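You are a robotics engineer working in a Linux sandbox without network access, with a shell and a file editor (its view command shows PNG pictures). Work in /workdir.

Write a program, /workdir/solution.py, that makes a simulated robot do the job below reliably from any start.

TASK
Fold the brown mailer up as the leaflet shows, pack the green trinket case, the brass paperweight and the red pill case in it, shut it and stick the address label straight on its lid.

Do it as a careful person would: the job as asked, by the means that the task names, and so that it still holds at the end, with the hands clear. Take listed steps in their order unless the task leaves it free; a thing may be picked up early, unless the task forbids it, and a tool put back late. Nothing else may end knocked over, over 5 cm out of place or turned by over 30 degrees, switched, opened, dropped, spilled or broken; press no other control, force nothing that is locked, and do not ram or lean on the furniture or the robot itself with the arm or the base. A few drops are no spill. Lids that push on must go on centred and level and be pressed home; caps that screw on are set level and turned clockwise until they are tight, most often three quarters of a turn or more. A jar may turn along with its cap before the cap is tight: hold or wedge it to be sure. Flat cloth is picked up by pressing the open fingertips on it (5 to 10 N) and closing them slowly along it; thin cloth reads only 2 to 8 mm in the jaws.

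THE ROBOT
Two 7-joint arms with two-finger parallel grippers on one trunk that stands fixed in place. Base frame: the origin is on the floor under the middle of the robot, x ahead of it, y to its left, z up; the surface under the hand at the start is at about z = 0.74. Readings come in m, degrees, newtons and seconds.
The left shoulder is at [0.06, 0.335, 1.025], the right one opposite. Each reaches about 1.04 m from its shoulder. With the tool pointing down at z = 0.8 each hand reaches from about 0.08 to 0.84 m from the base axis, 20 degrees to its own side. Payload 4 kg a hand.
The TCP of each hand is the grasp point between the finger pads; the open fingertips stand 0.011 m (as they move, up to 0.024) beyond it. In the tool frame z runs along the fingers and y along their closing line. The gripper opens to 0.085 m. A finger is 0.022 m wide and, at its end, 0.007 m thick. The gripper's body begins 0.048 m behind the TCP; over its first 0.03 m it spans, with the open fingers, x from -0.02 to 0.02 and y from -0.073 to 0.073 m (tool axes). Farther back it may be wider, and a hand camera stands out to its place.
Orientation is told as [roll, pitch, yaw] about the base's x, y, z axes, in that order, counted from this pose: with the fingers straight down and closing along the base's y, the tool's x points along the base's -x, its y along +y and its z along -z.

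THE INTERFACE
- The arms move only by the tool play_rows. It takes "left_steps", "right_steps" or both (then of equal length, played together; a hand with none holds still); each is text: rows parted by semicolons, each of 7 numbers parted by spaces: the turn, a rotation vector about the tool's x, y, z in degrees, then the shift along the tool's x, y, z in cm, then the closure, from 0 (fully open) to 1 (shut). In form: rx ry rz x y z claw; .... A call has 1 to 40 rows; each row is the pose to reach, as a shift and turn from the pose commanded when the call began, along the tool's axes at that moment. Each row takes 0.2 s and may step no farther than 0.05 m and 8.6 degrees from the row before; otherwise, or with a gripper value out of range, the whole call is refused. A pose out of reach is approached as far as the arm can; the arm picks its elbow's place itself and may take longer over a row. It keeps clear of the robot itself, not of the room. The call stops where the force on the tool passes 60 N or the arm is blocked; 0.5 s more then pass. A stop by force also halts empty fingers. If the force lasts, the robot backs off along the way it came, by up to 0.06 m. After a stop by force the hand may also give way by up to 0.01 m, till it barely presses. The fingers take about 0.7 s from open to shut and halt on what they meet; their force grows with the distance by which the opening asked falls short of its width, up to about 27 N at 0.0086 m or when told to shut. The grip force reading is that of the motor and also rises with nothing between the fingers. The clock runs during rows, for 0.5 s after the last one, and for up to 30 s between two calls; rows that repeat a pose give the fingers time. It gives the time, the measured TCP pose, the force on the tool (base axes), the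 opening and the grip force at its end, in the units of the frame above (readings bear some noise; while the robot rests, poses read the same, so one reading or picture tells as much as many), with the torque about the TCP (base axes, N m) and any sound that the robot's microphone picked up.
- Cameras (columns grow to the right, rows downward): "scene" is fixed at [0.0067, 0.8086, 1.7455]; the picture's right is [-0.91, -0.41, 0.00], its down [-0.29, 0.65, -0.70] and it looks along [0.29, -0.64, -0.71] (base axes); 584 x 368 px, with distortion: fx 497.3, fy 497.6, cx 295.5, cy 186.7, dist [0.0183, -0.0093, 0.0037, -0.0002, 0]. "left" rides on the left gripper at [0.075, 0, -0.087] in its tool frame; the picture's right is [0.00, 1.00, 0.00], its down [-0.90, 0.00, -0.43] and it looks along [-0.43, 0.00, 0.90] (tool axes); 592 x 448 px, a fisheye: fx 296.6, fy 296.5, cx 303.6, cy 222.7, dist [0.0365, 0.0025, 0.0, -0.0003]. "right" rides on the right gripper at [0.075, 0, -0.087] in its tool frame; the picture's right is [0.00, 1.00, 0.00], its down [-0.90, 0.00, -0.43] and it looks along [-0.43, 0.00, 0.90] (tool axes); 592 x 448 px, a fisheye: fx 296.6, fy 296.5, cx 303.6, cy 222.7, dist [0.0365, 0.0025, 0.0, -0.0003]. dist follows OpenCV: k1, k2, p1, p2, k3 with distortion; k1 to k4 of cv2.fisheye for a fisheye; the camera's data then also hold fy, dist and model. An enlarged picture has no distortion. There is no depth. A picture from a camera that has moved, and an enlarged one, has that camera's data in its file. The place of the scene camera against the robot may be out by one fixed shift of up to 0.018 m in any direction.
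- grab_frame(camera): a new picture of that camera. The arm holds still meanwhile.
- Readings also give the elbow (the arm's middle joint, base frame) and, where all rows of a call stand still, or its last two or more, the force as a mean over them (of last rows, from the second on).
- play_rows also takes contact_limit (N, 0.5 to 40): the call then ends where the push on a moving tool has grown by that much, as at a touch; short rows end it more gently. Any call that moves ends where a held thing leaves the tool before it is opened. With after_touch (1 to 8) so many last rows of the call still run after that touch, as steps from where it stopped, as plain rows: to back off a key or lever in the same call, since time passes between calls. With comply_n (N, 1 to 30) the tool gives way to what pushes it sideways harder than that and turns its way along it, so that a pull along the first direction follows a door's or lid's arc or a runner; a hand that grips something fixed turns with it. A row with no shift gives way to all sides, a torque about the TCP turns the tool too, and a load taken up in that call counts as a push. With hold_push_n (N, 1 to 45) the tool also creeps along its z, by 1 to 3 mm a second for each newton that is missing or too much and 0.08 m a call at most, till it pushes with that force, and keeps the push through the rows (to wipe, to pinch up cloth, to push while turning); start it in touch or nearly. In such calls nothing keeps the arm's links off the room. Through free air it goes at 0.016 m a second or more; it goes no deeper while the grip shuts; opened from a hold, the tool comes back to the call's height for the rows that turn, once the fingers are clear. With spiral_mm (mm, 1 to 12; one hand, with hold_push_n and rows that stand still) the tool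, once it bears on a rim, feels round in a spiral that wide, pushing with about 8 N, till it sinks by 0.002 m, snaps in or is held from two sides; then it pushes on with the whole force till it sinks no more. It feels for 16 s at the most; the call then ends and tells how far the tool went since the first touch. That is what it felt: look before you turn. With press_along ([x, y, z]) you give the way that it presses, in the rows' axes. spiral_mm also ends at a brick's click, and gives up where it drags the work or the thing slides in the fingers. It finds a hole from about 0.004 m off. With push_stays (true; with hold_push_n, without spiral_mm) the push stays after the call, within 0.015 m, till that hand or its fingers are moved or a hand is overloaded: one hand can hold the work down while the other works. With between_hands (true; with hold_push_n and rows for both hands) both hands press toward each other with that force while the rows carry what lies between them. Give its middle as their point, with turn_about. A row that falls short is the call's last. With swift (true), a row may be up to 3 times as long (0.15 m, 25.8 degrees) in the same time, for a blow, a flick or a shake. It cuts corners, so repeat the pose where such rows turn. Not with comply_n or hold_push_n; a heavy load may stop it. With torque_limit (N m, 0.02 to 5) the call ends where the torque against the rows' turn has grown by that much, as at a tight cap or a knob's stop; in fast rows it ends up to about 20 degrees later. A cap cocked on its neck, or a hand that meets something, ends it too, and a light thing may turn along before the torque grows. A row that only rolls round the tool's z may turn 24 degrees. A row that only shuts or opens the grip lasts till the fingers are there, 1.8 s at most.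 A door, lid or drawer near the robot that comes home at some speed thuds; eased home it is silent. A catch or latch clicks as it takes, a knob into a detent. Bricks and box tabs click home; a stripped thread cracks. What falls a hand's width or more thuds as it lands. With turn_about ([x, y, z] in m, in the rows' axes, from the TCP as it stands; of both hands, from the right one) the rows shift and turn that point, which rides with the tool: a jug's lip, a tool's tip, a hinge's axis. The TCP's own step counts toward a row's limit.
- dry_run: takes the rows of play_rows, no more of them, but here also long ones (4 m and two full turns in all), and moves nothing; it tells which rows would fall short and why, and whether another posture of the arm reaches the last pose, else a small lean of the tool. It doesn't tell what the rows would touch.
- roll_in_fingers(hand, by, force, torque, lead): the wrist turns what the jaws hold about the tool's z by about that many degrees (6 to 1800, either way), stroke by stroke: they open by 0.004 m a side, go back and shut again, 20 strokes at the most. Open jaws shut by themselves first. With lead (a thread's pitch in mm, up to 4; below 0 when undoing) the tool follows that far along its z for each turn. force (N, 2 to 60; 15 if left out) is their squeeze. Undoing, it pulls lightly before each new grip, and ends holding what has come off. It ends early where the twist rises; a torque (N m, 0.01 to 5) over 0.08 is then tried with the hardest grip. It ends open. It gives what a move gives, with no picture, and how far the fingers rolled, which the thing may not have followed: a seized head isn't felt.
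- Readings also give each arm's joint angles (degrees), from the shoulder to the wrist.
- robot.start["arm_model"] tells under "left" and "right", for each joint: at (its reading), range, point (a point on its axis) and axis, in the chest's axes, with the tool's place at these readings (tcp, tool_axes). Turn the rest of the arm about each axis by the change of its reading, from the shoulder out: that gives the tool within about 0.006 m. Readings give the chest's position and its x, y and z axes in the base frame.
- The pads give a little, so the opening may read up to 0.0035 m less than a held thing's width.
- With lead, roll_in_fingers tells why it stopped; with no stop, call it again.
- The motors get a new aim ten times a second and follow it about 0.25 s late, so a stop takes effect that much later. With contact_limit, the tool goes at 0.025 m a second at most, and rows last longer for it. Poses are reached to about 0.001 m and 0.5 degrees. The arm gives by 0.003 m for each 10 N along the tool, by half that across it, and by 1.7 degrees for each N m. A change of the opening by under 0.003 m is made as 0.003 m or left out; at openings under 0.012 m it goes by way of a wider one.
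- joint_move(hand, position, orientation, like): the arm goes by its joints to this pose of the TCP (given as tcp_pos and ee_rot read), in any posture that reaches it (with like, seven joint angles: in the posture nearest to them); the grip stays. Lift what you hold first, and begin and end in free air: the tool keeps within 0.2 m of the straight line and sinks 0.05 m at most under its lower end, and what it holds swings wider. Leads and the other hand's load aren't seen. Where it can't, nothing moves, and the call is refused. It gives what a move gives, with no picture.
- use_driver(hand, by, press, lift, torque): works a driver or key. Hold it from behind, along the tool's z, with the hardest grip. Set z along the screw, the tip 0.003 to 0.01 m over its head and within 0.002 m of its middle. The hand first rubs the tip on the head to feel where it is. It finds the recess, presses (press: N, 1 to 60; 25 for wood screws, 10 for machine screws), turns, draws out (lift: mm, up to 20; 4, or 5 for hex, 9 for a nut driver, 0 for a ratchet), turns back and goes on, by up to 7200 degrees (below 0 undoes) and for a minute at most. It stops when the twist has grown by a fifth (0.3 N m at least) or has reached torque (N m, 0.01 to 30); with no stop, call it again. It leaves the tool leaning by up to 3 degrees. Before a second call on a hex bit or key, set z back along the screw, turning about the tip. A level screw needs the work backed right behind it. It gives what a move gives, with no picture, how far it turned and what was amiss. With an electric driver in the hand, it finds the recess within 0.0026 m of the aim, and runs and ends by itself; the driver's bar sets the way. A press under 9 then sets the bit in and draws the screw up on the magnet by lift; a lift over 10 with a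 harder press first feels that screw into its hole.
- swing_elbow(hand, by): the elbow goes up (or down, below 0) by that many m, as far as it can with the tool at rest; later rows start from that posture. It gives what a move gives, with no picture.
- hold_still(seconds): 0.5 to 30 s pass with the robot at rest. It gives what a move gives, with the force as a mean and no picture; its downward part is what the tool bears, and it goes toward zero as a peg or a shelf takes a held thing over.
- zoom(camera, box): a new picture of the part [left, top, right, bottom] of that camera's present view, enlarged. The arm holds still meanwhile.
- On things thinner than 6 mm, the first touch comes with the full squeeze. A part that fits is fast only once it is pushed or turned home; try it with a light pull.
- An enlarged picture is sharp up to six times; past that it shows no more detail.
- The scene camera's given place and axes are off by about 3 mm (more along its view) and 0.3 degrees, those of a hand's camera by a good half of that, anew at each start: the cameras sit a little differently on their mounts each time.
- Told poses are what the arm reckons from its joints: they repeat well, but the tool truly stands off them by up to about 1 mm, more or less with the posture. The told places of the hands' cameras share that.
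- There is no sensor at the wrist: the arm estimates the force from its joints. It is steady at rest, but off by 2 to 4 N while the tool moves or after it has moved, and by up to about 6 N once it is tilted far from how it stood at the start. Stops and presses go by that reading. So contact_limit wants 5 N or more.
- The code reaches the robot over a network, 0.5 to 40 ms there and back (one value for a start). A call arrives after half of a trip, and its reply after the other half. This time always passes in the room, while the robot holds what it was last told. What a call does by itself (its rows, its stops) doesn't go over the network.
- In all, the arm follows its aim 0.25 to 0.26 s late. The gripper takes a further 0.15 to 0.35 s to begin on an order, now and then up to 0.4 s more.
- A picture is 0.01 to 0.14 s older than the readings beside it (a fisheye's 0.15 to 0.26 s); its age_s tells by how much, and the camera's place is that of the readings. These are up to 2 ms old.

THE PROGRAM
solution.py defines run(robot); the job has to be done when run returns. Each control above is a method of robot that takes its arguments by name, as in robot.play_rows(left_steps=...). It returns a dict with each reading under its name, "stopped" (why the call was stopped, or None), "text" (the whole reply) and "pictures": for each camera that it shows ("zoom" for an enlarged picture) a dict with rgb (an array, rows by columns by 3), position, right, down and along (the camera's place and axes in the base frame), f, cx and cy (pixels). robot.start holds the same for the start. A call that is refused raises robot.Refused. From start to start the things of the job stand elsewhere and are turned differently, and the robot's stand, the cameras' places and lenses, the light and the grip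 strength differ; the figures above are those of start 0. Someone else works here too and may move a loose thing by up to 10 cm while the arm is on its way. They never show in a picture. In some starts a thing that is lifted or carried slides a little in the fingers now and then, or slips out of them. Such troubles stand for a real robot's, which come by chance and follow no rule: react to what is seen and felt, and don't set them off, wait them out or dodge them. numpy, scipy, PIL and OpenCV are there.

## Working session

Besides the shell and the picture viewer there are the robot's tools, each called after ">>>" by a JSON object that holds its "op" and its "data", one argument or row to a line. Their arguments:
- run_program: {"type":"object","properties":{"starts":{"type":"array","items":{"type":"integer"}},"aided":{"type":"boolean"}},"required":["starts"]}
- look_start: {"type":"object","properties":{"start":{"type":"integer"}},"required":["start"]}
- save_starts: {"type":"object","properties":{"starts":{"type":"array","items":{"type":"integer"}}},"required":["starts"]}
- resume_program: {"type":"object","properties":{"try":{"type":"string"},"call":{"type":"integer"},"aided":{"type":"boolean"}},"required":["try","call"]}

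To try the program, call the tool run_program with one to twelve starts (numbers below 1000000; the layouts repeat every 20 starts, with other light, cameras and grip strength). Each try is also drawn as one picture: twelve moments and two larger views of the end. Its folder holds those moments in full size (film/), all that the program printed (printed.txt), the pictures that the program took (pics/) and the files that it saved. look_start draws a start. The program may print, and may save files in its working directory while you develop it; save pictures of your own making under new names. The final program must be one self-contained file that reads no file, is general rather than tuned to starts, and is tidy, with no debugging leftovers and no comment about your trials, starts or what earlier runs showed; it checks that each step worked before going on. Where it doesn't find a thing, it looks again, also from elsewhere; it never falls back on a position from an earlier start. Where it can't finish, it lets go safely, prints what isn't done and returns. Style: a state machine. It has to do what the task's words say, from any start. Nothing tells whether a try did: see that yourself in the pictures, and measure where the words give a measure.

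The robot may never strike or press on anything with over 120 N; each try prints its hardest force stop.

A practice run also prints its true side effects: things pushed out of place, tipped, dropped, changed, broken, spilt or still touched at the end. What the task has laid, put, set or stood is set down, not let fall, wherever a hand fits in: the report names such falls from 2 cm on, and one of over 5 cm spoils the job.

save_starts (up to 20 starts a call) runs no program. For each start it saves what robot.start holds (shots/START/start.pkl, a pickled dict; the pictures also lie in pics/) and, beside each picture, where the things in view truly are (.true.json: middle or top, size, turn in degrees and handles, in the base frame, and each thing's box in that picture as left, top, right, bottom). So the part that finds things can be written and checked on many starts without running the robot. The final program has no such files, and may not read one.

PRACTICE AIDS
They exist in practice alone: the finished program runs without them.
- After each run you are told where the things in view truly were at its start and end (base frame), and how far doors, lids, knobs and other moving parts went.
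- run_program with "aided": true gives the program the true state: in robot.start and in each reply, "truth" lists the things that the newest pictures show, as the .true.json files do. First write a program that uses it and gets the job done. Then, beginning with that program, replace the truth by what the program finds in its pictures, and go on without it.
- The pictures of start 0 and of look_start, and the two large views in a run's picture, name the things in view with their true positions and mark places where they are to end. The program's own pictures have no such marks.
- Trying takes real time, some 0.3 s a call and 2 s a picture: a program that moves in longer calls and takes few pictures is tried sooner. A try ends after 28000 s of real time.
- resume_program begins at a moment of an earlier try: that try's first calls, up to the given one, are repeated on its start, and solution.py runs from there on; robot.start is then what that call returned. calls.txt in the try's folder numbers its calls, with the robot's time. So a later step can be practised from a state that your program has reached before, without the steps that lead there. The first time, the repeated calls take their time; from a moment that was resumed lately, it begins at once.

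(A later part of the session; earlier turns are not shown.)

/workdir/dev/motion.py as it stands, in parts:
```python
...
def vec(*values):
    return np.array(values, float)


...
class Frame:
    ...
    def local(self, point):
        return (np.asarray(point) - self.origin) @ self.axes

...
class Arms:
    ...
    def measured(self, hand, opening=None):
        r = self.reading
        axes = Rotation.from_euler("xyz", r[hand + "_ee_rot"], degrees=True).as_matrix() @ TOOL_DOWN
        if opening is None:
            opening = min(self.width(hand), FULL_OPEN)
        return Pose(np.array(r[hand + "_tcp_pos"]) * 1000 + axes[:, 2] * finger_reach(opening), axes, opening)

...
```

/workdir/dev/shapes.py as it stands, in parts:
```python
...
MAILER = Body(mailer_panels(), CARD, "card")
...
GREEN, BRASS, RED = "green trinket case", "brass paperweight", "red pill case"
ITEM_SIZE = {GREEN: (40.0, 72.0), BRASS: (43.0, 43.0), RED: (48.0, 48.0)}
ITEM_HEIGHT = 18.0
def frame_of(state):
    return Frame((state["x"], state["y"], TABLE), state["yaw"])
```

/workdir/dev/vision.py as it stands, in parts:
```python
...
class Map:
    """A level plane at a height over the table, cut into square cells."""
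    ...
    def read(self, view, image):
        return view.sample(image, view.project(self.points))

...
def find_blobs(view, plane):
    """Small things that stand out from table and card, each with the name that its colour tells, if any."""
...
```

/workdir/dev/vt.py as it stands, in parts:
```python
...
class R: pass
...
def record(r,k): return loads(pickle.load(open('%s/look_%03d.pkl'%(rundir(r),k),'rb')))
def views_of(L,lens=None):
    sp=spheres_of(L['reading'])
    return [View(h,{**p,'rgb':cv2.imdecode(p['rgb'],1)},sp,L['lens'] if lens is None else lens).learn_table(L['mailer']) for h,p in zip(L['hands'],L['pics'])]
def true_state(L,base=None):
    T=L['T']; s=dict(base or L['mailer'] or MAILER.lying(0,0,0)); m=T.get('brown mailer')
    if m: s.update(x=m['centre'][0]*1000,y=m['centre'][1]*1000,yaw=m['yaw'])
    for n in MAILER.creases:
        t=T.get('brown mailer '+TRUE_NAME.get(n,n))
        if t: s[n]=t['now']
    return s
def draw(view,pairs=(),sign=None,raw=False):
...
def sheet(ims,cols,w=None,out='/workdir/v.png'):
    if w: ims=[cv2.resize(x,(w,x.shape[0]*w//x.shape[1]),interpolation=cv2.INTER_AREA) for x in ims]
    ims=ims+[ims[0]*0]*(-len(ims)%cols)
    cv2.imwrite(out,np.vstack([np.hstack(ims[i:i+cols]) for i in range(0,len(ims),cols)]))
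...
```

View /workdir/runs/033_start0/film.png

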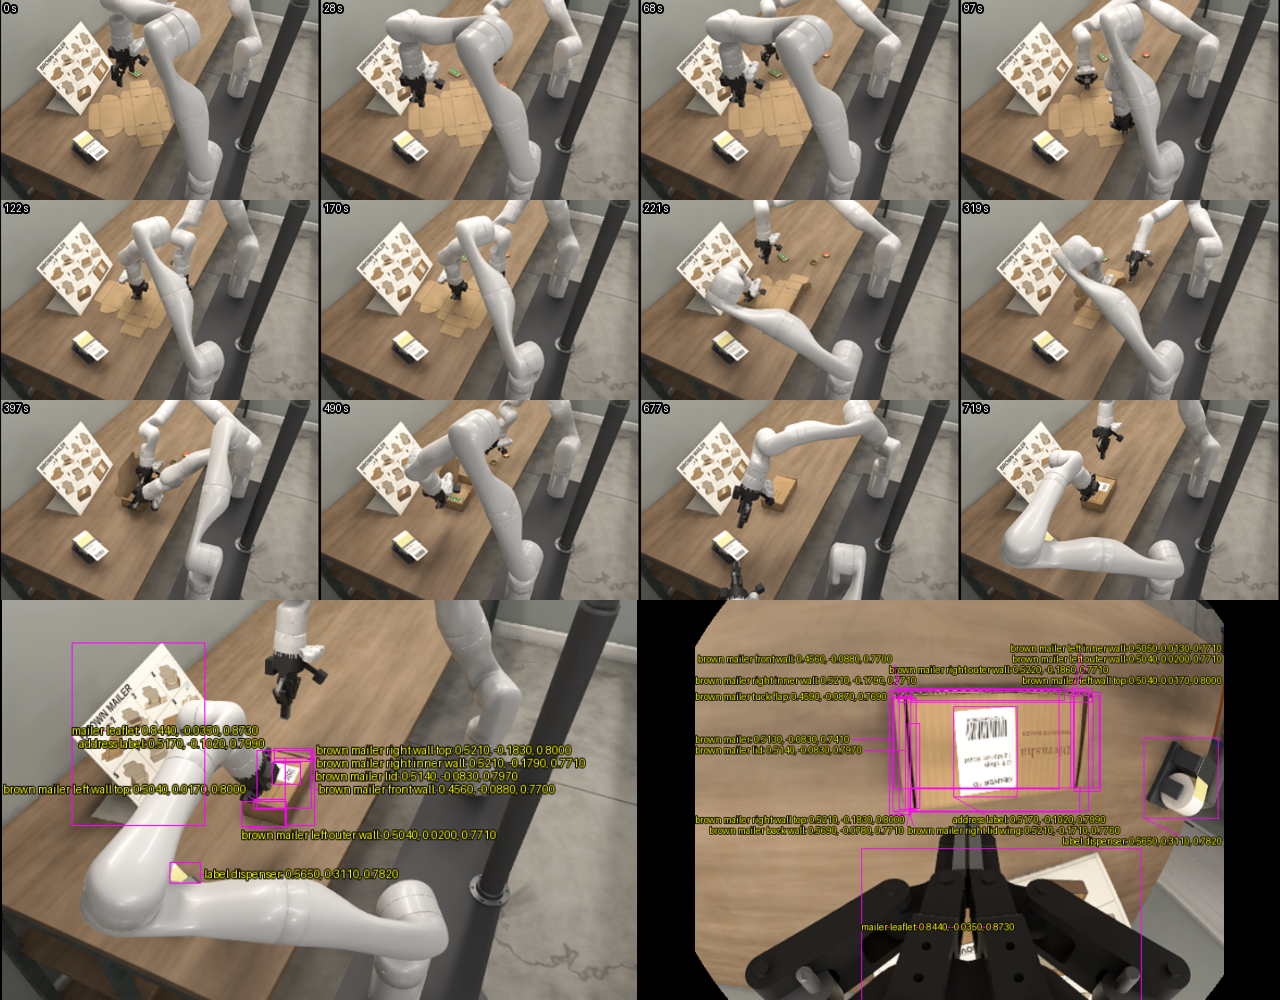

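```bash
cd /workdir
for s in 0 3 8 14 6 11; do echo == $s; n=$(grep -o '^17press_ #[0-9]*' runs/033_start$s/log.txt | head -1 | cut -d'#' -f2); awk -v n=$n '$1>=n-10 && $1<=n' runs/033_start$s/trace.txt | sed -E 's/ q[-0-9,]+//g'; done
```

```text
== 0
385 play t631 l[477 -78 882] F[0 1 4] w56.0 r[ 506 -214  815] F[ 0 -2 12] w0.0
386 play t632 l[483 -78 864] F[0 0 3] w56.8 r[ 506 -214  815] F[ 1 -2 12] w0.0
387 play t633 l[486 -76 854] F[0 3 2] w54.5 r[ 505 -216  808] F[ 0 -2  2] w0.0
388 play t635 l[486 -78 845] F[0 0 1] w50.8 r[ 505 -216  809] F[0 0 1] w0.0
389 play t636 l[487 -77 845] F[-1  0  3] w51.2 r[ 505 -214  810] F[ 0 -1  1] w0.0
390 play t637 l[487 -75 837] F[0 1 3] w49.1 r[ 505 -213  810] F[0 0 0] w0.0
391 play t638 l[486 -75 837] F[1 4 3] w49.6 r[ 505 -213  810] F[0 0 0] w0.0
392 play t639 l[478 -77 835] F[1 0 4] w42.8 r[ 505 -214  810] F[0 0 0] w0.0
393 play t641 l[455 -78 806] F[0 1 2] w60.3 r[ 505 -214  810] F[0 0 0] w0.0
394 play t643 l[423  10 892] F[1 2 0] w60.1 r[ 505 -214  810] F[ 0 -1  1] w0.0
395 play t646 l[423  10 892] F[0 0 1] w60.1 r[ 505 -291  901] F[ 0 -1  0] w0.0
== 3
437 play t710 l[484 -55 990] F[1 0 0] w60.1 r[ 511 -190  816] F[-3  0 11] w0.0
438 play t713 l[551 -50 901] F[2 1 1] w82.7 r[ 511 -190  816] F[-3  1 11] w0.0
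439 play t715 l[483 -55 883] F[2 1 2] w56.2 r[ 511 -189  816] F[-3  1 12] w0.0
440 play t716 l[489 -55 864] F[1 0 3] w56.2 r[ 511 -189  816] F[-3  1 12] w0.0
441 play t718 l[490 -54 855] F[2 0 0] w52.6 r[ 511 -189  816] F[-3  1 12] w0.0
442 play t719 l[491 -54 843] F[0 1 2] w49.5 r[ 511 -189  816] F[-2  1 11] w0.0
443 play t720 l[489 -55 837] F[-2  1  4] w49.5 r[ 511 -189  816] F[-2  1 11] w0.0
444 play t721 l[486 -54 834] F[3 0 2] w42.5 r[ 511 -189  816] F[-2  1 11] w0.0
445 play t723 l[460 -56 805] F[1 2 0] w60.1 r[ 511 -190  816] F[-3  1 11] w0.0
446 play t725 l[428  32 891] F[2 0 0] w59.7 r[ 511 -190  816] F[-2  1 11] w0.0
447 play t727 l[429  32 891] F[2 0 0] w59.7 r[ 510 -269  902] F[ 0  1 -1] w0.0
== 8
402 play t653 l[477 -75 992] F[ 1 -1  1] w60.5 r[ 504 -211  816] F[-5 -1 13] w0.0
403 play t655 l[545 -71 902] F[0 0 0] w81.9 r[ 504 -211  816] F[-5 -1 13] w0.0
404 play t657 l[476 -75 884] F[2 0 1] w55.1 r[ 504 -211  816] F[-5 -1 13] w0.0
405 play t658 l[483 -75 865] F[-1  0  4] w55.1 r[ 504 -211  816] F[-5 -1 14] w0.0
406 play t660 l[484 -74 855] F[0 0 4] w52.7 r[ 504 -211  816] F[-5 -1 13] w0.0
407 play t661 l[485 -74 844] F[-2  0  3] w50.3 r[ 504 -211  816] F[-5 -1 14] w0.0
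408 play t662 l[484 -74 838] F[-1  0  6] w50.3 r[ 504 -211  816] F[-4 -1 13] w0.0
409 play t664 l[481 -74 836] F[ 4 -1  4] w42.8 r[ 504 -211  816] F[-5 -1 14] w0.0
410 play t666 l[454 -76 806] F[0 1 2] w60.5 r[ 504 -211  816] F[-4 -1 13] w0.0
411 play t668 l[423  12 892] F[-2  0  0] w59.8 r[ 504 -211  816] F[-4 -1 14] w0.0
412 play t670 l[423  12 892] F[-1  0  1] w59.8 r[ 501 -289  902] F[-4  0  0] w0.0
== 14
443 play t681 l[478 -77 992] F[1 0 0] w60.5 r[ 505 -213  816] F[-2 -1 15] w0.0
444 play t683 l[546 -73 901] F[ 0 -1  1] w82.1 r[ 505 -213  816] F[-2  0 15] w0.0
445 play t685 l[477 -77 884] F[0 2 2] w55.1 r[ 505 -213  816] F[-1  0 15] w0.0
446 play t686 l[483 -77 865] F[0 2 2] w55.6 r[ 505 -213  816] F[-1  0 15] w0.0
447 play t687 l[485 -76 856] F[0 1 4] w52.1 r[ 505 -213  816] F[-1  0 15] w0.0
448 play t689 l[486 -77 844] F[0 1 5] w49.1 r[ 505 -213  816] F[-1  0 15] w0.0
449 play t689 l[485 -77 838] F[0 1 4] w50.5 r[ 505 -213  816] F[-1  0 15] w0.0
450 play t691 l[482 -77 837] F[ 7 -1  3] w45.6 r[ 505 -213  816] F[-1  0 15] w0.0
451 play t693 l[455 -78 806] F[3 0 3] w60.8 r[ 505 -213  816] F[-1  0 15] w0.0
452 play t694 l[423  10 892] F[1 0 0] w60.5 r[ 505 -213  816] F[-1  0 15] w0.0
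453 play t696 l[424  10 891] F[1 0 0] w60.5 r[ 504 -291  902] F[0 0 0] w0.0
== 6
439 play t678 l[552 -56 900] F[ 1 -2  0] w82.5 r[ 511 -197  810] F[ 1 -1  0] w0.0
440 play t680 l[486 -60 888] F[ 3 -1  7] w61.6 r[ 511 -197  810] F[ 1 -1 -1] w0.0
441 play t682 l[496 -59 879] F[ 3  1 20] w63.6 r[ 511 -197  810] F[1 0 0] w0.0
442 play t683 l[498 -60 876] F[ 2  1 28] w63.6 r[ 510 -197  810] F[1 0 0] w0.0
443 play t684 l[500 -60 871] F[ 1  5 38] w63.6 r[ 510 -197  810] F[ 1 -1  0] w0.0
444 play t685 l[499 -61 867] F[ 0  6 43] w65.2 r[ 510 -197  810] F[ 1 -1  0] w0.0
445 play t686 l[492 -63 866] F[ 0  2 43] w65.7 r[ 510 -197  810] F[ 1 -1  0] w0.0
446 play t688 l[461 -68 823] F[-4 -4 28] w62.0 r[ 510 -197  810] F[ 1 -1  0] w0.0
447 play t689 l[433 -28 860] F[ 2 -1  2] w59.6 r[ 511 -197  810] F[ 1 -1  0] w0.0
448 play t690 l[430  28 892] F[ 0 -1  1] w59.6 r[ 510 -196  810] F[ 1 -1  0] w0.0
449 play t693 l[430  28 892] F[ 0 -1  0] w59.6 r[ 509 -272  901] F[0 0 1] w0.0
== 11
363 play t582 l[550 -96 900] F[ 0  0 -1] w81.9 r[ 511 -239  810] F[ 1 -1  2] w0.0
364 play t584 l[ 484 -102  888] F[3 0 9] w59.2 r[ 511 -239  810] F[ 1 -1  2] w0.0
365 play t586 l[ 489 -102  872] F[-1  2 14] w60.8 r[ 511 -239  810] F[ 0 -1  2] w0.0
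366 play t587 l[ 491 -103  867] F[-1  2 20] w59.2 r[ 511 -238  810] F[ 0 -1  2] w0.0
367 play t588 l[ 490 -104  861] F[-6  5 27] w59.5 r[ 511 -239  811] F[ 0 -1  2] w0.0
368 play t589 l[ 489 -105  859] F[-6  6 33] w59.5 r[ 511 -239  811] F[ 1 -1  4] w0.0
369 play t590 l[ 482 -107  854] F[-4  3 28] w60.5 r[ 510 -239  811] F[0 0 2] w0.0
370 play t592 l[ 459 -109  821] F[-4 -2 22] w63.4 r[ 511 -238  810] F[0 0 2] w0.0
371 play t593 l[430 -70 859] F[ 0 -1  0] w69.4 r[ 511 -239  810] F[1 0 1] w0.0
372 play t594 l[427 -13 892] F[-1 -1 -1] w59.5 r[ 510 -236  810] F[1 0 1] w0.0
373 play t596 l[427 -14 892] F[ 0 -1 -1] w60.2 r[ 509 -314  903] F[0 0 0] w0.0
```

```bash
cd /workdir; ls runs/033_start6 | head -100 | tr '\n' ' '; ls runs/033_start6/pics | tail -30 | tr '\n' ' '; cat dev/mont.py; sed -n 440,452p runs/033_start6/calls.txt | cut -c1-300
```

```text
calls.txt film film.png log.txt look_001.pkl look_002.pkl look_003.pkl look_004.pkl look_005.pkl look_006.pkl look_007.pkl look_008.pkl look_009.pkl look_010.pkl look_011.pkl look_012.pkl look_013.pkl look_014.pkl look_015.pkl look_016.pkl look_017.pkl look_018.pkl look_019.pkl look_020.pkl look_021.pkl look_022.pkl look_023.pkl look_024.pkl look_025.pkl look_026.pkl look_027.pkl look_028.pkl look_029.pkl look_030.pkl look_031.pkl look_032.pkl look_033.pkl look_034.pkl look_035.pkl look_036.pkl look_037.pkl look_038.pkl look_039.pkl look_040.pkl look_041.pkl look_042.pkl look_043.pkl look_044.pkl look_045.pkl look_046.pkl look_047.pkl look_048.pkl look_049.pkl look_050.pkl look_051.pkl look_052.pkl look_053.pkl look_054.pkl look_055.pkl look_056.pkl look_057.pkl look_058.pkl look_059.pkl look_060.pkl look_061.pkl look_062.pkl look_063.pkl look_064.pkl look_065.pkl look_066.pkl look_067.pkl look_068.pkl look_069.pkl look_070.pkl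 look_071.pkl pics printed.txt solution.py state_1.pkl state_10.pkl state_11.pkl state_12.pkl state_13.pkl state_14.pkl state_15.pkl state_16.pkl state_17.pkl state_2.pkl state_3.pkl state_4.pkl state_5.pkl state_6.pkl state_7.pkl state_8.pkl state_9.pkl trace.txt trouble_17_1_l.png trouble_17_1_r.png trouble_17_1_s.png trouble_17_2_l.png 504_right.json 504_right.png 513_left.json 513_left.png 514_right.json 514_right.png 517_left.json 517_left.png 518_right.json 518_right.png 519_scene.json 519_scene.png 520_left.json 520_left.png 521_right.json 521_right.png 528_left.json 528_left.png 529_right.json 529_right.png 532_left.json 532_left.png 533_right.json 533_right.png 534_scene.json 534_scene.png 535_left.json 535_left.png 536_right.json 536_right.png import sys,cv2,numpy as np,os
def mont(files,cols,h,out='/workdir/v.png',rot=False):
    ims=[]
    for f in files:
        x=cv2.imread(f if f.endswith('.png') else f+'.png')
        if x is None: print('missing',f); continue
        if rot: x=cv2.rotate(x,cv2.ROTATE_180)
        x=cv2.resize(x,(int(x.shape[1]*h/x.shape[0]),h),interpolation=cv2.INTER_CUBIC if h>x.shape[0] else cv2.INTER_AREA)
        cv2.putText(x,os.path.basename(f).replace('.png',''),(4,16),0,0.55,(0,255,255),2)
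        ims.append(x)
    rows=[np.hstack(ims[i:i+cols]) for i in range(0,len(ims),cols)]
    W=max(r.shape[1] for r in rows)
    cv2.imwrite(out,np.vstack([np.pad(r,((0,0),(0,W-r.shape[1]),(0,0))) for r in rows]))
if __name__=='__main__':
    a=sys.argv[1:]; rot=False
    if a[0]=='-r': rot=True; a=a[1:]
    mont(a[2:],int(a[0]),int(a[1]),rot=rot)
440 680.2 s play_rows
441 681.8 s play_rows
442 682.7 s play_rows
443 683.7 s play_rows
444 685.2 s play_rows
445 686.0 s play_rows
446 688.0 s play_rows
447 689.1 s play_rows
448 690.5 s play_rows
449 693.0 s play_rows
450 696.7 s play_rows
451 697.7 s hold_still
452 697.8 s grab_frame
```

```bash
cd /workdir; for s in 8 6 11; do echo == $s; n=$(grep -o '^16shut_l #[0-9]*' runs/033_start$s/log.txt | head -1 | cut -d'#' -f2); awk -v n=$n '$1>=n && $1<=n+17' runs/033_start$s/trace.txt | sed -E 's/ q[-0-9,]+//g'; done; cat dev/vt.py; ls runs/033_start6/film
```

```text
== 8
387 play t626 l[465 133 975] F[0 0 1] w0.0 r[ 503 -210  849] F[-4 -2  0] w0.0
388 hold t627 l[464 133 975] F[0 0 1] w0.0 r[ 503 -210  849] F[-4 -1  0] w0.0
391 play t629 l[464 133 975] F[0 0 1] w0.0 r[ 503 -211  823] F[-4  0  1] w0.0
392 play t630 l[464 133 975] F[0 0 1] w0.0 r[ 503 -211  816] F[-7 -1 13] w0.0
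393 hold t631 l[464 133 975] F[0 0 1] w0.0 r[ 503 -211  816] F[-7 -1 14] w0.0
396 play t634 l[ 519   60 1010] F[0 1 1] w50.3 r[ 503 -211  816] F[-7 -2 13] w0.0
397 play t636 l[578 -50 950] F[1 0 1] w50.3 r[ 503 -211  816] F[-7 -2 14] w0.0
398 play t638 l[578 -50 954] F[1 0 0] w3.1 r[ 503 -211  816] F[-7 -2 14] w0.0
399 play t641 l[574 -51 902] F[-4 -1  5] w2.7 r[ 504 -212  816] F[-5 -1 14] w0.0
400 hold t647 l[574 -51 902] F[-3 -1  5] w2.7 r[ 504 -211  816] F[-5 -1 13] w0.0
401 play t650 l[466 -56 924] F[0 1 0] w29.9 r[ 504 -211  816] F[-5 -1 14] w0.0
402 play t653 l[477 -75 992] F[ 1 -1  1] w60.5 r[ 504 -211  816] F[-5 -1 13] w0.0
403 play t655 l[545 -71 902] F[0 0 0] w81.9 r[ 504 -211  816] F[-5 -1 13] w0.0
== 6
423 play t650 l[471 148 973] F[ 0 -1 -1] w0.0 r[ 511 -196  849] F[1 0 1] w0.0
424 hold t651 l[471 148 973] F[ 0 -1 -1] w0.0 r[ 511 -196  850] F[1 0 1] w0.0
427 play t653 l[471 148 973] F[ 0 -1 -1] w0.0 r[ 510 -197  823] F[1 0 0] w0.0
428 play t654 l[470 148 974] F[ 0 -1 -1] w0.0 r[ 511 -197  815] F[ 0  0 11] w0.0
429 hold t655 l[470 148 974] F[ 0 -1 -1] w0.0 r[ 511 -197  815] F[ 0  0 12] w0.0
432 play t658 l[ 527   77 1009] F[ 0 -2 -1] w50.4 r[ 511 -197  815] F[ 0  0 11] w0.0
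433 play t660 l[587 -34 948] F[ 2 -3 -1] w50.4 r[ 511 -197  815] F[ 0  0 11] w0.0
434 play t662 l[587 -34 950] F[ 1 -4  0] w2.8 r[ 511 -197  815] F[ 0  0 12] w0.0
435 play t665 l[583 -36 902] F[ 0 -1 11] w2.8 r[ 512 -197  815] F[ 1  0 11] w0.0
436 hold t671 l[583 -36 902] F[ 0 -1 11] w2.8 r[ 512 -197  815] F[ 1  0 11] w0.0
437 play t674 l[474 -40 922] F[1 0 3] w30.0 r[ 512 -198  814] F[ 1 -1  9] w0.0
438 play t676 l[485 -60 991] F[ 0 -1  0] w60.1 r[ 511 -197  810] F[ 1 -1  0] w0.0
439 play t678 l[552 -56 900] F[ 1 -2  0] w82.5 r[ 511 -197  810] F[ 1 -1  0] w0.0
== 11
347 play t554 l[467 106 972] F[0 0 0] w0.0 r[ 511 -238  849] F[1 0 1] w0.0
348 hold t555 l[467 106 972] F[0 0 0] w0.0 r[ 511 -238  849] F[1 0 1] w0.0
351 play t556 l[467 106 972] F[0 0 0] w0.0 r[ 511 -238  823] F[ 1 -1  2] w0.0
352 play t557 l[467 106 972] F[0 0 0] w0.0 r[ 511 -238  815] F[ 0 -1 12] w0.0
353 hold t558 l[467 106 972] F[0 0 0] w0.0 r[ 511 -238  815] F[ 0 -1 13] w0.0
356 play t561 l[ 523   36 1009] F[0 0 0] w49.9 r[ 511 -238  815] F[ 0 -1 13] w0.0
357 play t563 l[584 -75 948] F[ 0 -1 -1] w49.9 r[ 511 -238  815] F[ 0 -1 13] w0.0
358 play t565 l[584 -74 951] F[ 0 -1 -1] w2.9 r[ 511 -238  815] F[ 0 -1 13] w0.0
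359 play t568 l[579 -76 902] F[-2 -3  6] w2.9 r[ 511 -238  815] F[ 1 -1 12] w0.0
360 hold t574 l[579 -76 902] F[-3 -4  6] w2.9 r[ 511 -238  815] F[ 1 -1 12] w0.0
361 play t578 l[471 -81 922] F[-1 -1  0] w30.1 r[ 511 -239  814] F[ 1 -1 11] w0.0
362 play t580 l[ 483 -102  990] F[ 0 -1  0] w60.5 r[ 511 -239  810] F[ 1 -2  2] w0.0
363 play t582 l[550 -96 900] F[ 0  0 -1] w81.9 r[ 511 -239  810] F[ 1 -1  2] w0.0
"""vision test helpers"""
import sys, time, pickle, glob
sys.path.insert(0,'/workdir/dev')
exec(''.join(open('/workdir/dev/%s.py' % n).read() for n in ('motion','shapes','vision','plan','job','dbg')))
class R: pass
def new_lens(): return {(h,k):0.0 for h in HANDS for k in LENS_ERRORS}
def spheres_of(reading):
    r=R(); r.start=reading; a=Arms(r)
    return [np.concatenate(v) for v in zip(*[hand_spheres(a.measured(h),1000*np.array(reading[h+'_elbow'])) for h in HANDS])]
def rundir(r): return sorted(glob.glob('/workdir/runs/%s*'%r))[0] if '_' not in r else '/workdir/runs/%s_start%s'%tuple(r.split('_'))
def record(r,k): return loads(pickle.load(open('%s/look_%03d.pkl'%(rundir(r),k),'rb')))
def views_of(L,lens=None):
    sp=spheres_of(L['reading'])
    return [View(h,{**p,'rgb':cv2.imdecode(p['rgb'],1)},sp,L['lens'] if lens is None else lens).learn_table(L['mailer']) for h,p in zip(L['hands'],L['pics'])]
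def true_state(L,base=None):
    T=L['T']; s=dict(base or L['mailer'] or MAILER.lying(0,0,0)); m=T.get('brown mailer')
    if m: s.update(x=m['centre'][0]*1000,y=m['centre'][1]*1000,yaw=m['yaw'])
    for n in MAILER.creases:
        t=T.get('brown mailer '+TRUE_NAME.get(n,n))
        if t: s[n]=t['now']
    return s
def draw(view,pairs=(),sign=None,raw=False):
    c=view.colour; g=c[...,2]; im=np.clip(np.exp(np.stack([g-c[...,1],g,g+c[...,0]],-1))-4,0,255)
    if sign: im=np.repeat(np.clip(view.signs[sign]*120+60,0,255)[...,None],3,2)
    im[view.open==0]*=np.array([1,.55,.55]); im=np.ascontiguousarray(im.astype(np.uint8))
    for body,state in pairs:
        if state is None: continue
        if raw:
            for r in body.rings(state): cv2.polylines(im,[np.int32(view.project(r)*16)],True,(255,255,0),1,cv2.LINE_AA,4)
        o,p,e,n=outline_samples(view,body,state)
        if not len(e): continue
        d=edge_offsets(view,body.sign,e,n,4)
        for q,k in zip(e,d): cv2.circle(im,tuple(np.int32(q*16)),22,(0,255,0) if abs(k)<2 else (0,0,255),-1,cv2.LINE_AA,4)
    return im
def sheet(ims,cols,w=None,out='/workdir/v.png'):
    if w: ims=[cv2.resize(x,(w,x.shape[0]*w//x.shape[1]),interpolation=cv2.INTER_AREA) for x in ims]
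    ims=ims+[ims[0]*0]*(-len(ims)%cols)
    cv2.imwrite(out,np.vstack([np.hstack(ims[i:i+cols]) for i in range(0,len(ims),cols)]))
def err(s,t,period=360):
    if s is None: return 'None'
    return '%.0f,%.0f'%(s['x']-1000*t['centre'][0],s['y']-1000*t['centre'][1])+(',%.1f'%wrap(s['yaw']-t['yaw'],period) if period else '')
def view_ok(v,p): return v.sample(v.open,v.project(p+np.pad(np.array(circle(48)),((0,0),(0,1))))).all()
00_0s.png
01_37s.png
02_62s.png
03_99s.png
04_137s.png
05_211s.png
06_255s.png
07_360s.png
08_502s.png
09_655s.png
10_711s.png
11_765s.png
```

```bash
cd /workdir; cat > /tmp/a.py <<'E'
exec(open('/workdir/dev/vt.py').read())
ims=[]
for r,k in (('033_8',58),('033_6',66),('033_11',54)):
    L=record(r,k)
    for p in L['pics']: ims.append(cv2.imdecode(p['rgb'],1)[:,:,::-1].copy())
    b=frame_of(true_state(L)); rr=R(); rr.start=L['reading']; a=Arms(rr)
    print(r,b.local(a.measured('right').tip), {n:round(true_state(L)[n]) for n in MAILER.creases if 'wing' in n or n in('lid','flap','back wall','front wall','right wall top','right inner wall')})
sheet(ims,2,560)
E
python3 /tmp/a.py
```

```text
033_8 [ 97.5 -20.1  64. ] {'front wall': 90, 'back wall': 89, 'lid': -1, 'flap': 0, 'right wall top': 90, 'right inner wall': 90, 'right wing': 101, 'left wing': 101}
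033_6 [ 98.7 -20.4  63.6] {'front wall': 90, 'back wall': 89, 'lid': -1, 'flap': 0, 'right wall top': 91, 'right inner wall': 89, 'right wing': 100, 'left wing': 104}
033_11 [ 99.3 -19.6  63.5] {'front wall': 90, 'back wall': 89, 'lid': -1, 'flap': 0, 'right wall top': 91, 'right inner wall': 88, 'right wing': 100, 'left wing': 101}
```

View /workdir/v.png

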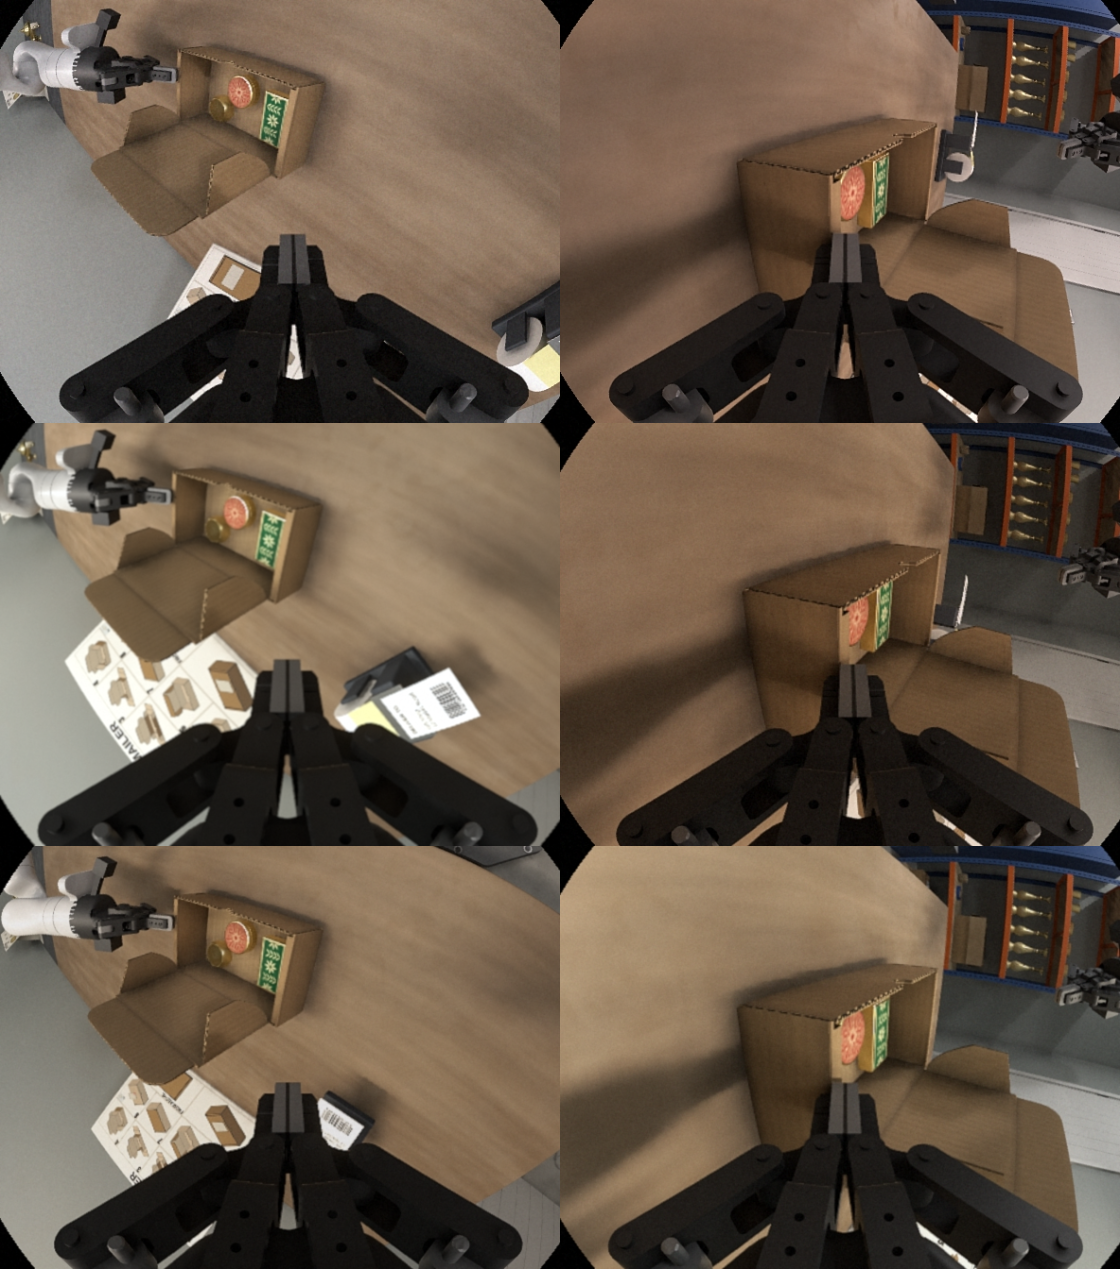

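```bash
cd /workdir; for s in 0 8 6; do echo == $s; n=$(grep -o '^2front_ #[0-9]*' runs/033_start$s/log.txt | head -1 | cut -d'#' -f2); awk -v n=$n '$1>=n+6 && $1<=n+18' runs/033_start$s/trace.txt | sed -E 's/ q[-0-9,]+//g'; done; for s in 14 6; do echo == wing $s; for n in $(grep -o '^3lift_w #[0-9]*' runs/033_start$s/log.txt | cut -d'#' -f2); do awk -v n=$n '$1>=n+6 && $1<=n+32' runs/033_start$s/trace.txt | sed -E 's/ q[-0-9,]+//g' | grep -v hold | head -0; done; done;  awk '$1>=130 && $1<=142' runs/033_start14/trace.txt | sed -E 's/ q[-0-9,]+//g'; echo; awk '$1>=159 && $1<=166' runs/033_start14/trace.txt | sed -E 's/ q[-0-9,]+//g'; echo;  awk '$1>=141 && $1<=146' runs/033_start6/trace.txt | sed -E 's/ q[-0-9,]+//g'; echo; awk '$1>=179 && $1<=183' runs/033_start6/trace.txt | sed -E 's/ q[-0-9,]+//g'
```

```text
== 0
72 play t112 l[500 -61 770] F[-1  1 -1] w0.0 r[312 -83 854] F[ 0  0 -1] w0.0
73 play t113 l[500 -61 766] F[-7  6 27] w0.0 r[311 -83 854] F[ 0  0 -1] w0.0
74 hold t114 l[500 -61 766] F[-7  6 28] w0.0 r[311 -83 854] F[ 0  0 -1] w0.0
77 play t116 l[500 -62 766] F[-7  6 28] w0.0 r[325 -82 768] F[0 0 0] w0.0
78 play t118 l[501 -62 766] F[ 0  5 25] w0.0 r[334 -82 764] F[-14  -1   9] w0.0
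79 play t120 l[503 -64 766] F[ 1  4 24] w0.0 r[368 -81 813] F[0 0 0] w0.0
80 play t121 l[503 -64 766] F[-3  4 25] w0.0 r[299 -85 839] F[ 0  0 -1] w0.0
81 hold t122 l[503 -64 766] F[-3  4 25] w0.0 r[299 -84 839] F[0 0 0] w0.0
== 8
73 play t110 l[520 -58 770] F[0 0 0] w0.0 r[331 -82 854] F[-1 -1  0] w0.0
74 play t111 l[521 -59 766] F[-7  7 26] w0.0 r[331 -82 854] F[-1 -1  0] w0.0
75 hold t112 l[521 -59 766] F[-8  7 26] w0.0 r[331 -82 854] F[-1 -1  0] w0.0
78 play t113 l[521 -59 766] F[-7  6 26] w0.0 r[345 -84 768] F[-3 -2  0] w0.0
79 play t115 l[522 -60 766] F[ 0  5 23] w0.0 r[355 -84 764] F[-17  -4   7] w0.0
80 play t116 l[523 -60 766] F[ 1  3 22] w0.0 r[390 -81 814] F[-4 -3  0] w0.0
81 play t119 l[523 -60 766] F[-5  5 25] w0.0 r[322 -86 838] F[-1 -1 -1] w0.0
82 hold t120 l[523 -60 766] F[-4  4 25] w0.0 r[321 -86 839] F[-1 -2 -1] w0.0
== 6
87 play t114 l[517 -68 770] F[ 0  0 -2] w0.0 r[328 -65 854] F[0 0 0] w0.0
88 play t115 l[518 -68 766] F[-8  5 23] w0.0 r[327 -64 854] F[0 0 0] w0.0
89 hold t116 l[518 -68 766] F[-8  5 23] w0.0 r[327 -64 854] F[0 0 0] w0.0
92 play t117 l[518 -68 766] F[-8  5 23] w0.0 r[340 -67 768] F[1 1 0] w0.0
93 play t119 l[520 -69 766] F[ 1  0 19] w0.0 r[352 -68 764] F[-8  2  5] w0.0
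94 play t120 l[521 -69 766] F[ 2  0 19] w0.0 r[385 -70 814] F[0 0 0] w0.0
95 play t122 l[521 -70 766] F[-3  1 22] w0.0 r[316 -65 839] F[ 0 -2  1] w0.0
96 hold t123 l[521 -70 766] F[-3  1 22] w0.0 r[316 -65 839] F[ 0 -2  1] w0.0
99 play t129 l[523 -69 767] F[-1 -1 -1] w0.0 r[361 -92 795] F[0 0 0] w0.0
== wing 14
== wing 6
130 play t194 l[659 -32 764] F[-1  2 13] w0.0 r[ 684 -229  845] F[0 0 0] w0.0
131 hold t194 l[659 -32 764] F[-1  2 13] w0.0 r[ 684 -229  845] F[0 0 0] w0.0
134 play t196 l[659 -32 764] F[-1  2 13] w0.0 r[ 684 -207  769] F[0 0 0] w0.0
135 play t197 l[659 -32 764] F[-1  2 13] w0.0 r[ 682 -198  764] F[-1 -5  1] w0.0
136 play t200 l[659 -32 764] F[-1  2 13] w0.0 r[ 681 -171  804] F[0 0 1] w0.0
137 play t201 l[659 -32 764] F[-1  2 13] w0.0 r[ 684 -231  838] F[-1  0  0] w0.0
138 play t203 l[659 -32 857] F[ 1 -2  1] w0.0 r[ 684 -231  839] F[-1 -1  0] w0.0
139 hold t204 l[659 -32 857] F[ 1 -2  1] w0.0 r[ 684 -231  839] F[-1 -1  0] w0.0

159 hold t226 l[660 -32 764] F[-3  0 12] w0.0 r[ 684 -229  844] F[0 1 0] w0.0
162 play t227 l[660 -32 764] F[-3  0 12] w0.0 r[ 683 -206  768] F[0 0 0] w0.0
163 play t229 l[661 -31 764] F[-3  1 12] w0.0 r[ 685 -203  764] F[ 0 -9  4] w0.0
164 play t230 l[661 -31 764] F[-3  1 12] w0.0 r[ 683 -174  805] F[ 0 -5  4] w0.0
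165 play t232 l[661 -31 764] F[-3  1 12] w0.0 r[ 685 -230  839] F[-1  0  0] w0.0
166 play t233 l[660 -32 857] F[ 0 -1  1] w0.0 r[ 685 -231  839] F[0 0 0] w0.0

141 play t206 l[655 -48 764] F[-6  1  9] w0.0 r[ 660 -225  769] F[2 0 0] w0.0
142 play t208 l[655 -48 764] F[-6  2  9] w0.0 r[ 660 -213  766] F[ 0 -1  3] w0.0
143 play t210 l[655 -48 764] F[-6  1  9] w0.0 r[ 662 -189  806] F[ 0 -1  0] w0.0
144 play t211 l[655 -48 764] F[-6  2  9] w0.0 r[ 658 -250  841] F[1 1 0] w0.0
145 play t213 l[655 -49 857] F[ 0  0 -3] w0.0 r[ 658 -249  840] F[1 1 0] w0.0
146 hold t214 l[655 -49 857] F[ 0  0 -3] w0.0 r[ 658 -250  840] F[1 1 0] w0.0

179 play t254 l[640 -50 764] F[-5  3 11] w0.0 r[ 639 -226  770] F[0 0 0] w0.0
180 play t255 l[640 -50 764] F[-5  2 10] w0.0 r[ 641 -218  764] F[ 0 -6  0] w0.0
181 play t257 l[640 -50 764] F[-4  2 10] w0.0 r[ 642 -193  806] F[-1 -4  1] w0.0
182 play t258 l[640 -50 764] F[-4  1 10] w0.0 r[ 637 -250  840] F[0 0 0] w0.0
183 play t259 l[639 -50 858] F[ 0 -1 -2] w0.0 r[ 637 -251  840] F[1 0 0] w0.0
```

```bash
cd /workdir; cat > /tmp/a.py <<'E'
exec(open('/workdir/dev/vt.py').read())
for r,ks in (('033_3',(5,6,7,8,9)),('033_8',(43,44,45,46))):
    for k in ks:
        L=record(r,k); t=L['T'].get(BRASS)
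        print(r,k,L['reading']['clock'],t and (np.round(vec(*t['centre'])*1000),t['yaw'],t.get('tilt')), BRASS in L['items'] and L['items'][BRASS].origin)
print(t)
E
python3 /tmp/a.py; awk '$1>=42 && $1<=50' runs/033_start3/trace.txt | sed -E 's/ q[-0-9,]+//g; s/ l\[.*w[0-9.]+ r/ r/'; awk '$1>=297 && $1<=306' runs/033_start8/trace.txt | sed -E 's/ q[-0-9,]+//g; s/ l\[.*w[0-9.]+ r/ r/'; awk '$1>=357 && $1<=369' runs/033_start14/trace.txt | sed -E 's/ q[-0-9,]+//g; s/ l\[.*w[0-9.]+ r/ r/'
```

```text
033_3 5 46.7 (array([ 491., -197.,  748.]), -27.0, 0) [ 487.4 -198.6  740. ]
033_3 6 69.5 (array([ 491., -197.,  748.]), -27.0, 0) [ 488.5 -199.   740. ]
033_3 7 86.6 (array([ 424., -210.,  748.]), -24.0, 0) [ 490.  -197.5  740. ]
033_3 8 95.9 (array([ 424., -210.,  748.]), -24.0, 0) [ 490.  -197.5  740. ]
033_3 9 99.7 (array([ 424., -210.,  748.]), -24.0, 0) [ 423.6 -209.9  740. ]
033_8 43 489.2 (array([ 652., -390.,  748.]), 155.0, 0) [ 650.5 -390.2  740. ]
033_8 44 506.3 (array([ 651., -398.,  748.]), 164.0, 0) [ 650.7 -391.3  740. ]
033_8 45 513.4 (array([ 651., -398.,  748.]), 164.0, 0) [ 650.7 -391.3  740. ]
033_8 46 522.3 (array([ 505., -357.,  777.]), -157.0, 0) [ 649.4 -397.4  740. ]
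{'name': 'brass paperweight', 'centre': [0.505, -0.357, 0.777], 'size': [0.044, 0.044, 0.017], 'yaw': -157.0, 'tilt': 0, 'foot_top_z': [0.769, 0.786]}
43 play t71 r[ 490 -198  784] F[0 1 2] w62.8
44 play t72 r[ 490 -198  763] F[0 0 1] w62.8
45 play t74 r[ 490 -198  768] F[0 0 0] w30.8
49 play t76 r[ 490 -198  843] F[-1  0  0] w42.9
50 play t78 r[ 490 -218 1033] F[1 1 0] w42.9
297 hold t489 r[ 657 -395  832] F[-2 -1  0] w77.5
299 play t491 r[ 645 -388  785] F[-2 -1  0] w62.9
300 play t492 r[ 645 -388  765] F[-1 -1  0] w62.9
301 play t494 r[ 643 -386  771] F[-2  0  1] w42.2
302 play t495 r[ 643 -387  798] F[-1 -3 -1] w25.8
306 play t497 r[ 620 -374  867] F[-1 -2 -2] w38.1
357 hold t547 r[ 546 -455  830] F[ 0 -1  0] w77.5
359 play t548 r[ 534 -447  784] F[ 0 -1  0] w63.7
360 play t550 r[ 533 -448  764] F[1 0 1] w63.7
361 play t552 r[ 532 -446  769] F[0 0 0] w43.5
362 play t554 r[ 532 -446  797] F[ 0  0 -2] w43.5
363 play t556 r[ 498 -357  797] F[ 0 -1 -2] w40.0
364 hold t557 r[ 498 -357  798] F[ 1 -1 -2] w40.0
367 play t561 r[ 534 -120  780] F[0 0 0] w40.0
368 play t561 r[ 535 -120  777] F[-3 -1 10] w40.0
369 play t562 r[ 536 -120  770] F[0 0 0] w49.1
```

```bash
cd /workdir; cat > /tmp/a.py <<'E'
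exec(open('/workdir/dev/vt.py').read())
for r,ks in (('033_0',(42,45,48)),('033_3',(49,52,55)),('033_6',(52,55,58)),('033_8',(42,47,50)),('033_11',(40,43,46)),('033_14',(50,53,56))):
    for k in ks:
        L=record(r,k); V=views_of(L); b=frame_of(true_state(L)); out=[]
        plane = Map((220, -760), (860, 330), 1.5, ITEM_HEIGHT / 2+3)
        for v in V:
            out.append(v.hand[0]+':'+' '.join('%s(%.0f,%.0f)'%((n or '?')[0],*b.local(p.origin)[:2]) for n,p in find_blobs(v,plane) if np.abs(b.local(p.origin)[:2]).max()<150))
        print(r,k,*out,'| true',' '.join('%s(%.0f,%.0f)'%(n[0],*b.local(vec(*L['T'][n]['centre'])*1000)[:2]) for n in ITEM_SIZE if n in L['T'] and np.abs(b.local(vec(*L['T'][n]['centre'])*1000)[:2]).max()<100))
sheet([draw(v,sign=s) for s in (None,'item') for v in V],2,500)
E
python3 /tmp/a.py
```

```text
033_0 42 l:g(-46,14) r: | true g(-52,10)
033_0 45 l: r: | true g(-52,10) b(57,30)
033_0 48 l: r: | true g(-52,10) b(57,30) r(12,-10)
033_3 49 l: r: | true g(-53,10)
033_3 52 l: r:b(51,33) | true g(-53,10) b(53,30)
033_3 55 l: r:b(51,29) | true g(-53,10) b(53,30) r(10,-13)
033_6 52 l:g(-46,6) r: | true g(-53,7)
033_6 55 l:g(-46,5) r: | true g(-53,7) b(54,27)
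033_6 58 l:g(-45,6) r: | true g(-53,7) b(54,27) r(11,-12)
033_8 42 l:g(-47,11) r: | true g(-54,9)
033_8 47 l:g(-47,11) r: | true g(-54,9) b(54,31)
033_8 50 l:g(-46,16) r: | true g(-54,9) b(54,31) r(11,-10)
033_11 40 l:g(-48,17) r: | true g(-54,8)
033_11 43 l: r: | true g(-54,8) b(53,28)
033_11 46 l:g(-47,16) r: | true g(-54,8) b(53,28) r(11,-12)
033_14 50 l:g(-46,18) r: | true g(-54,11)
033_14 53 l:g(-45,19) b(58,34) r:b(52,42) | true g(-54,11) b(55,32)
033_14 56 l:g(-44,17) r:b(52,42) | true g(-54,11) b(55,32) r(11,-10)
```

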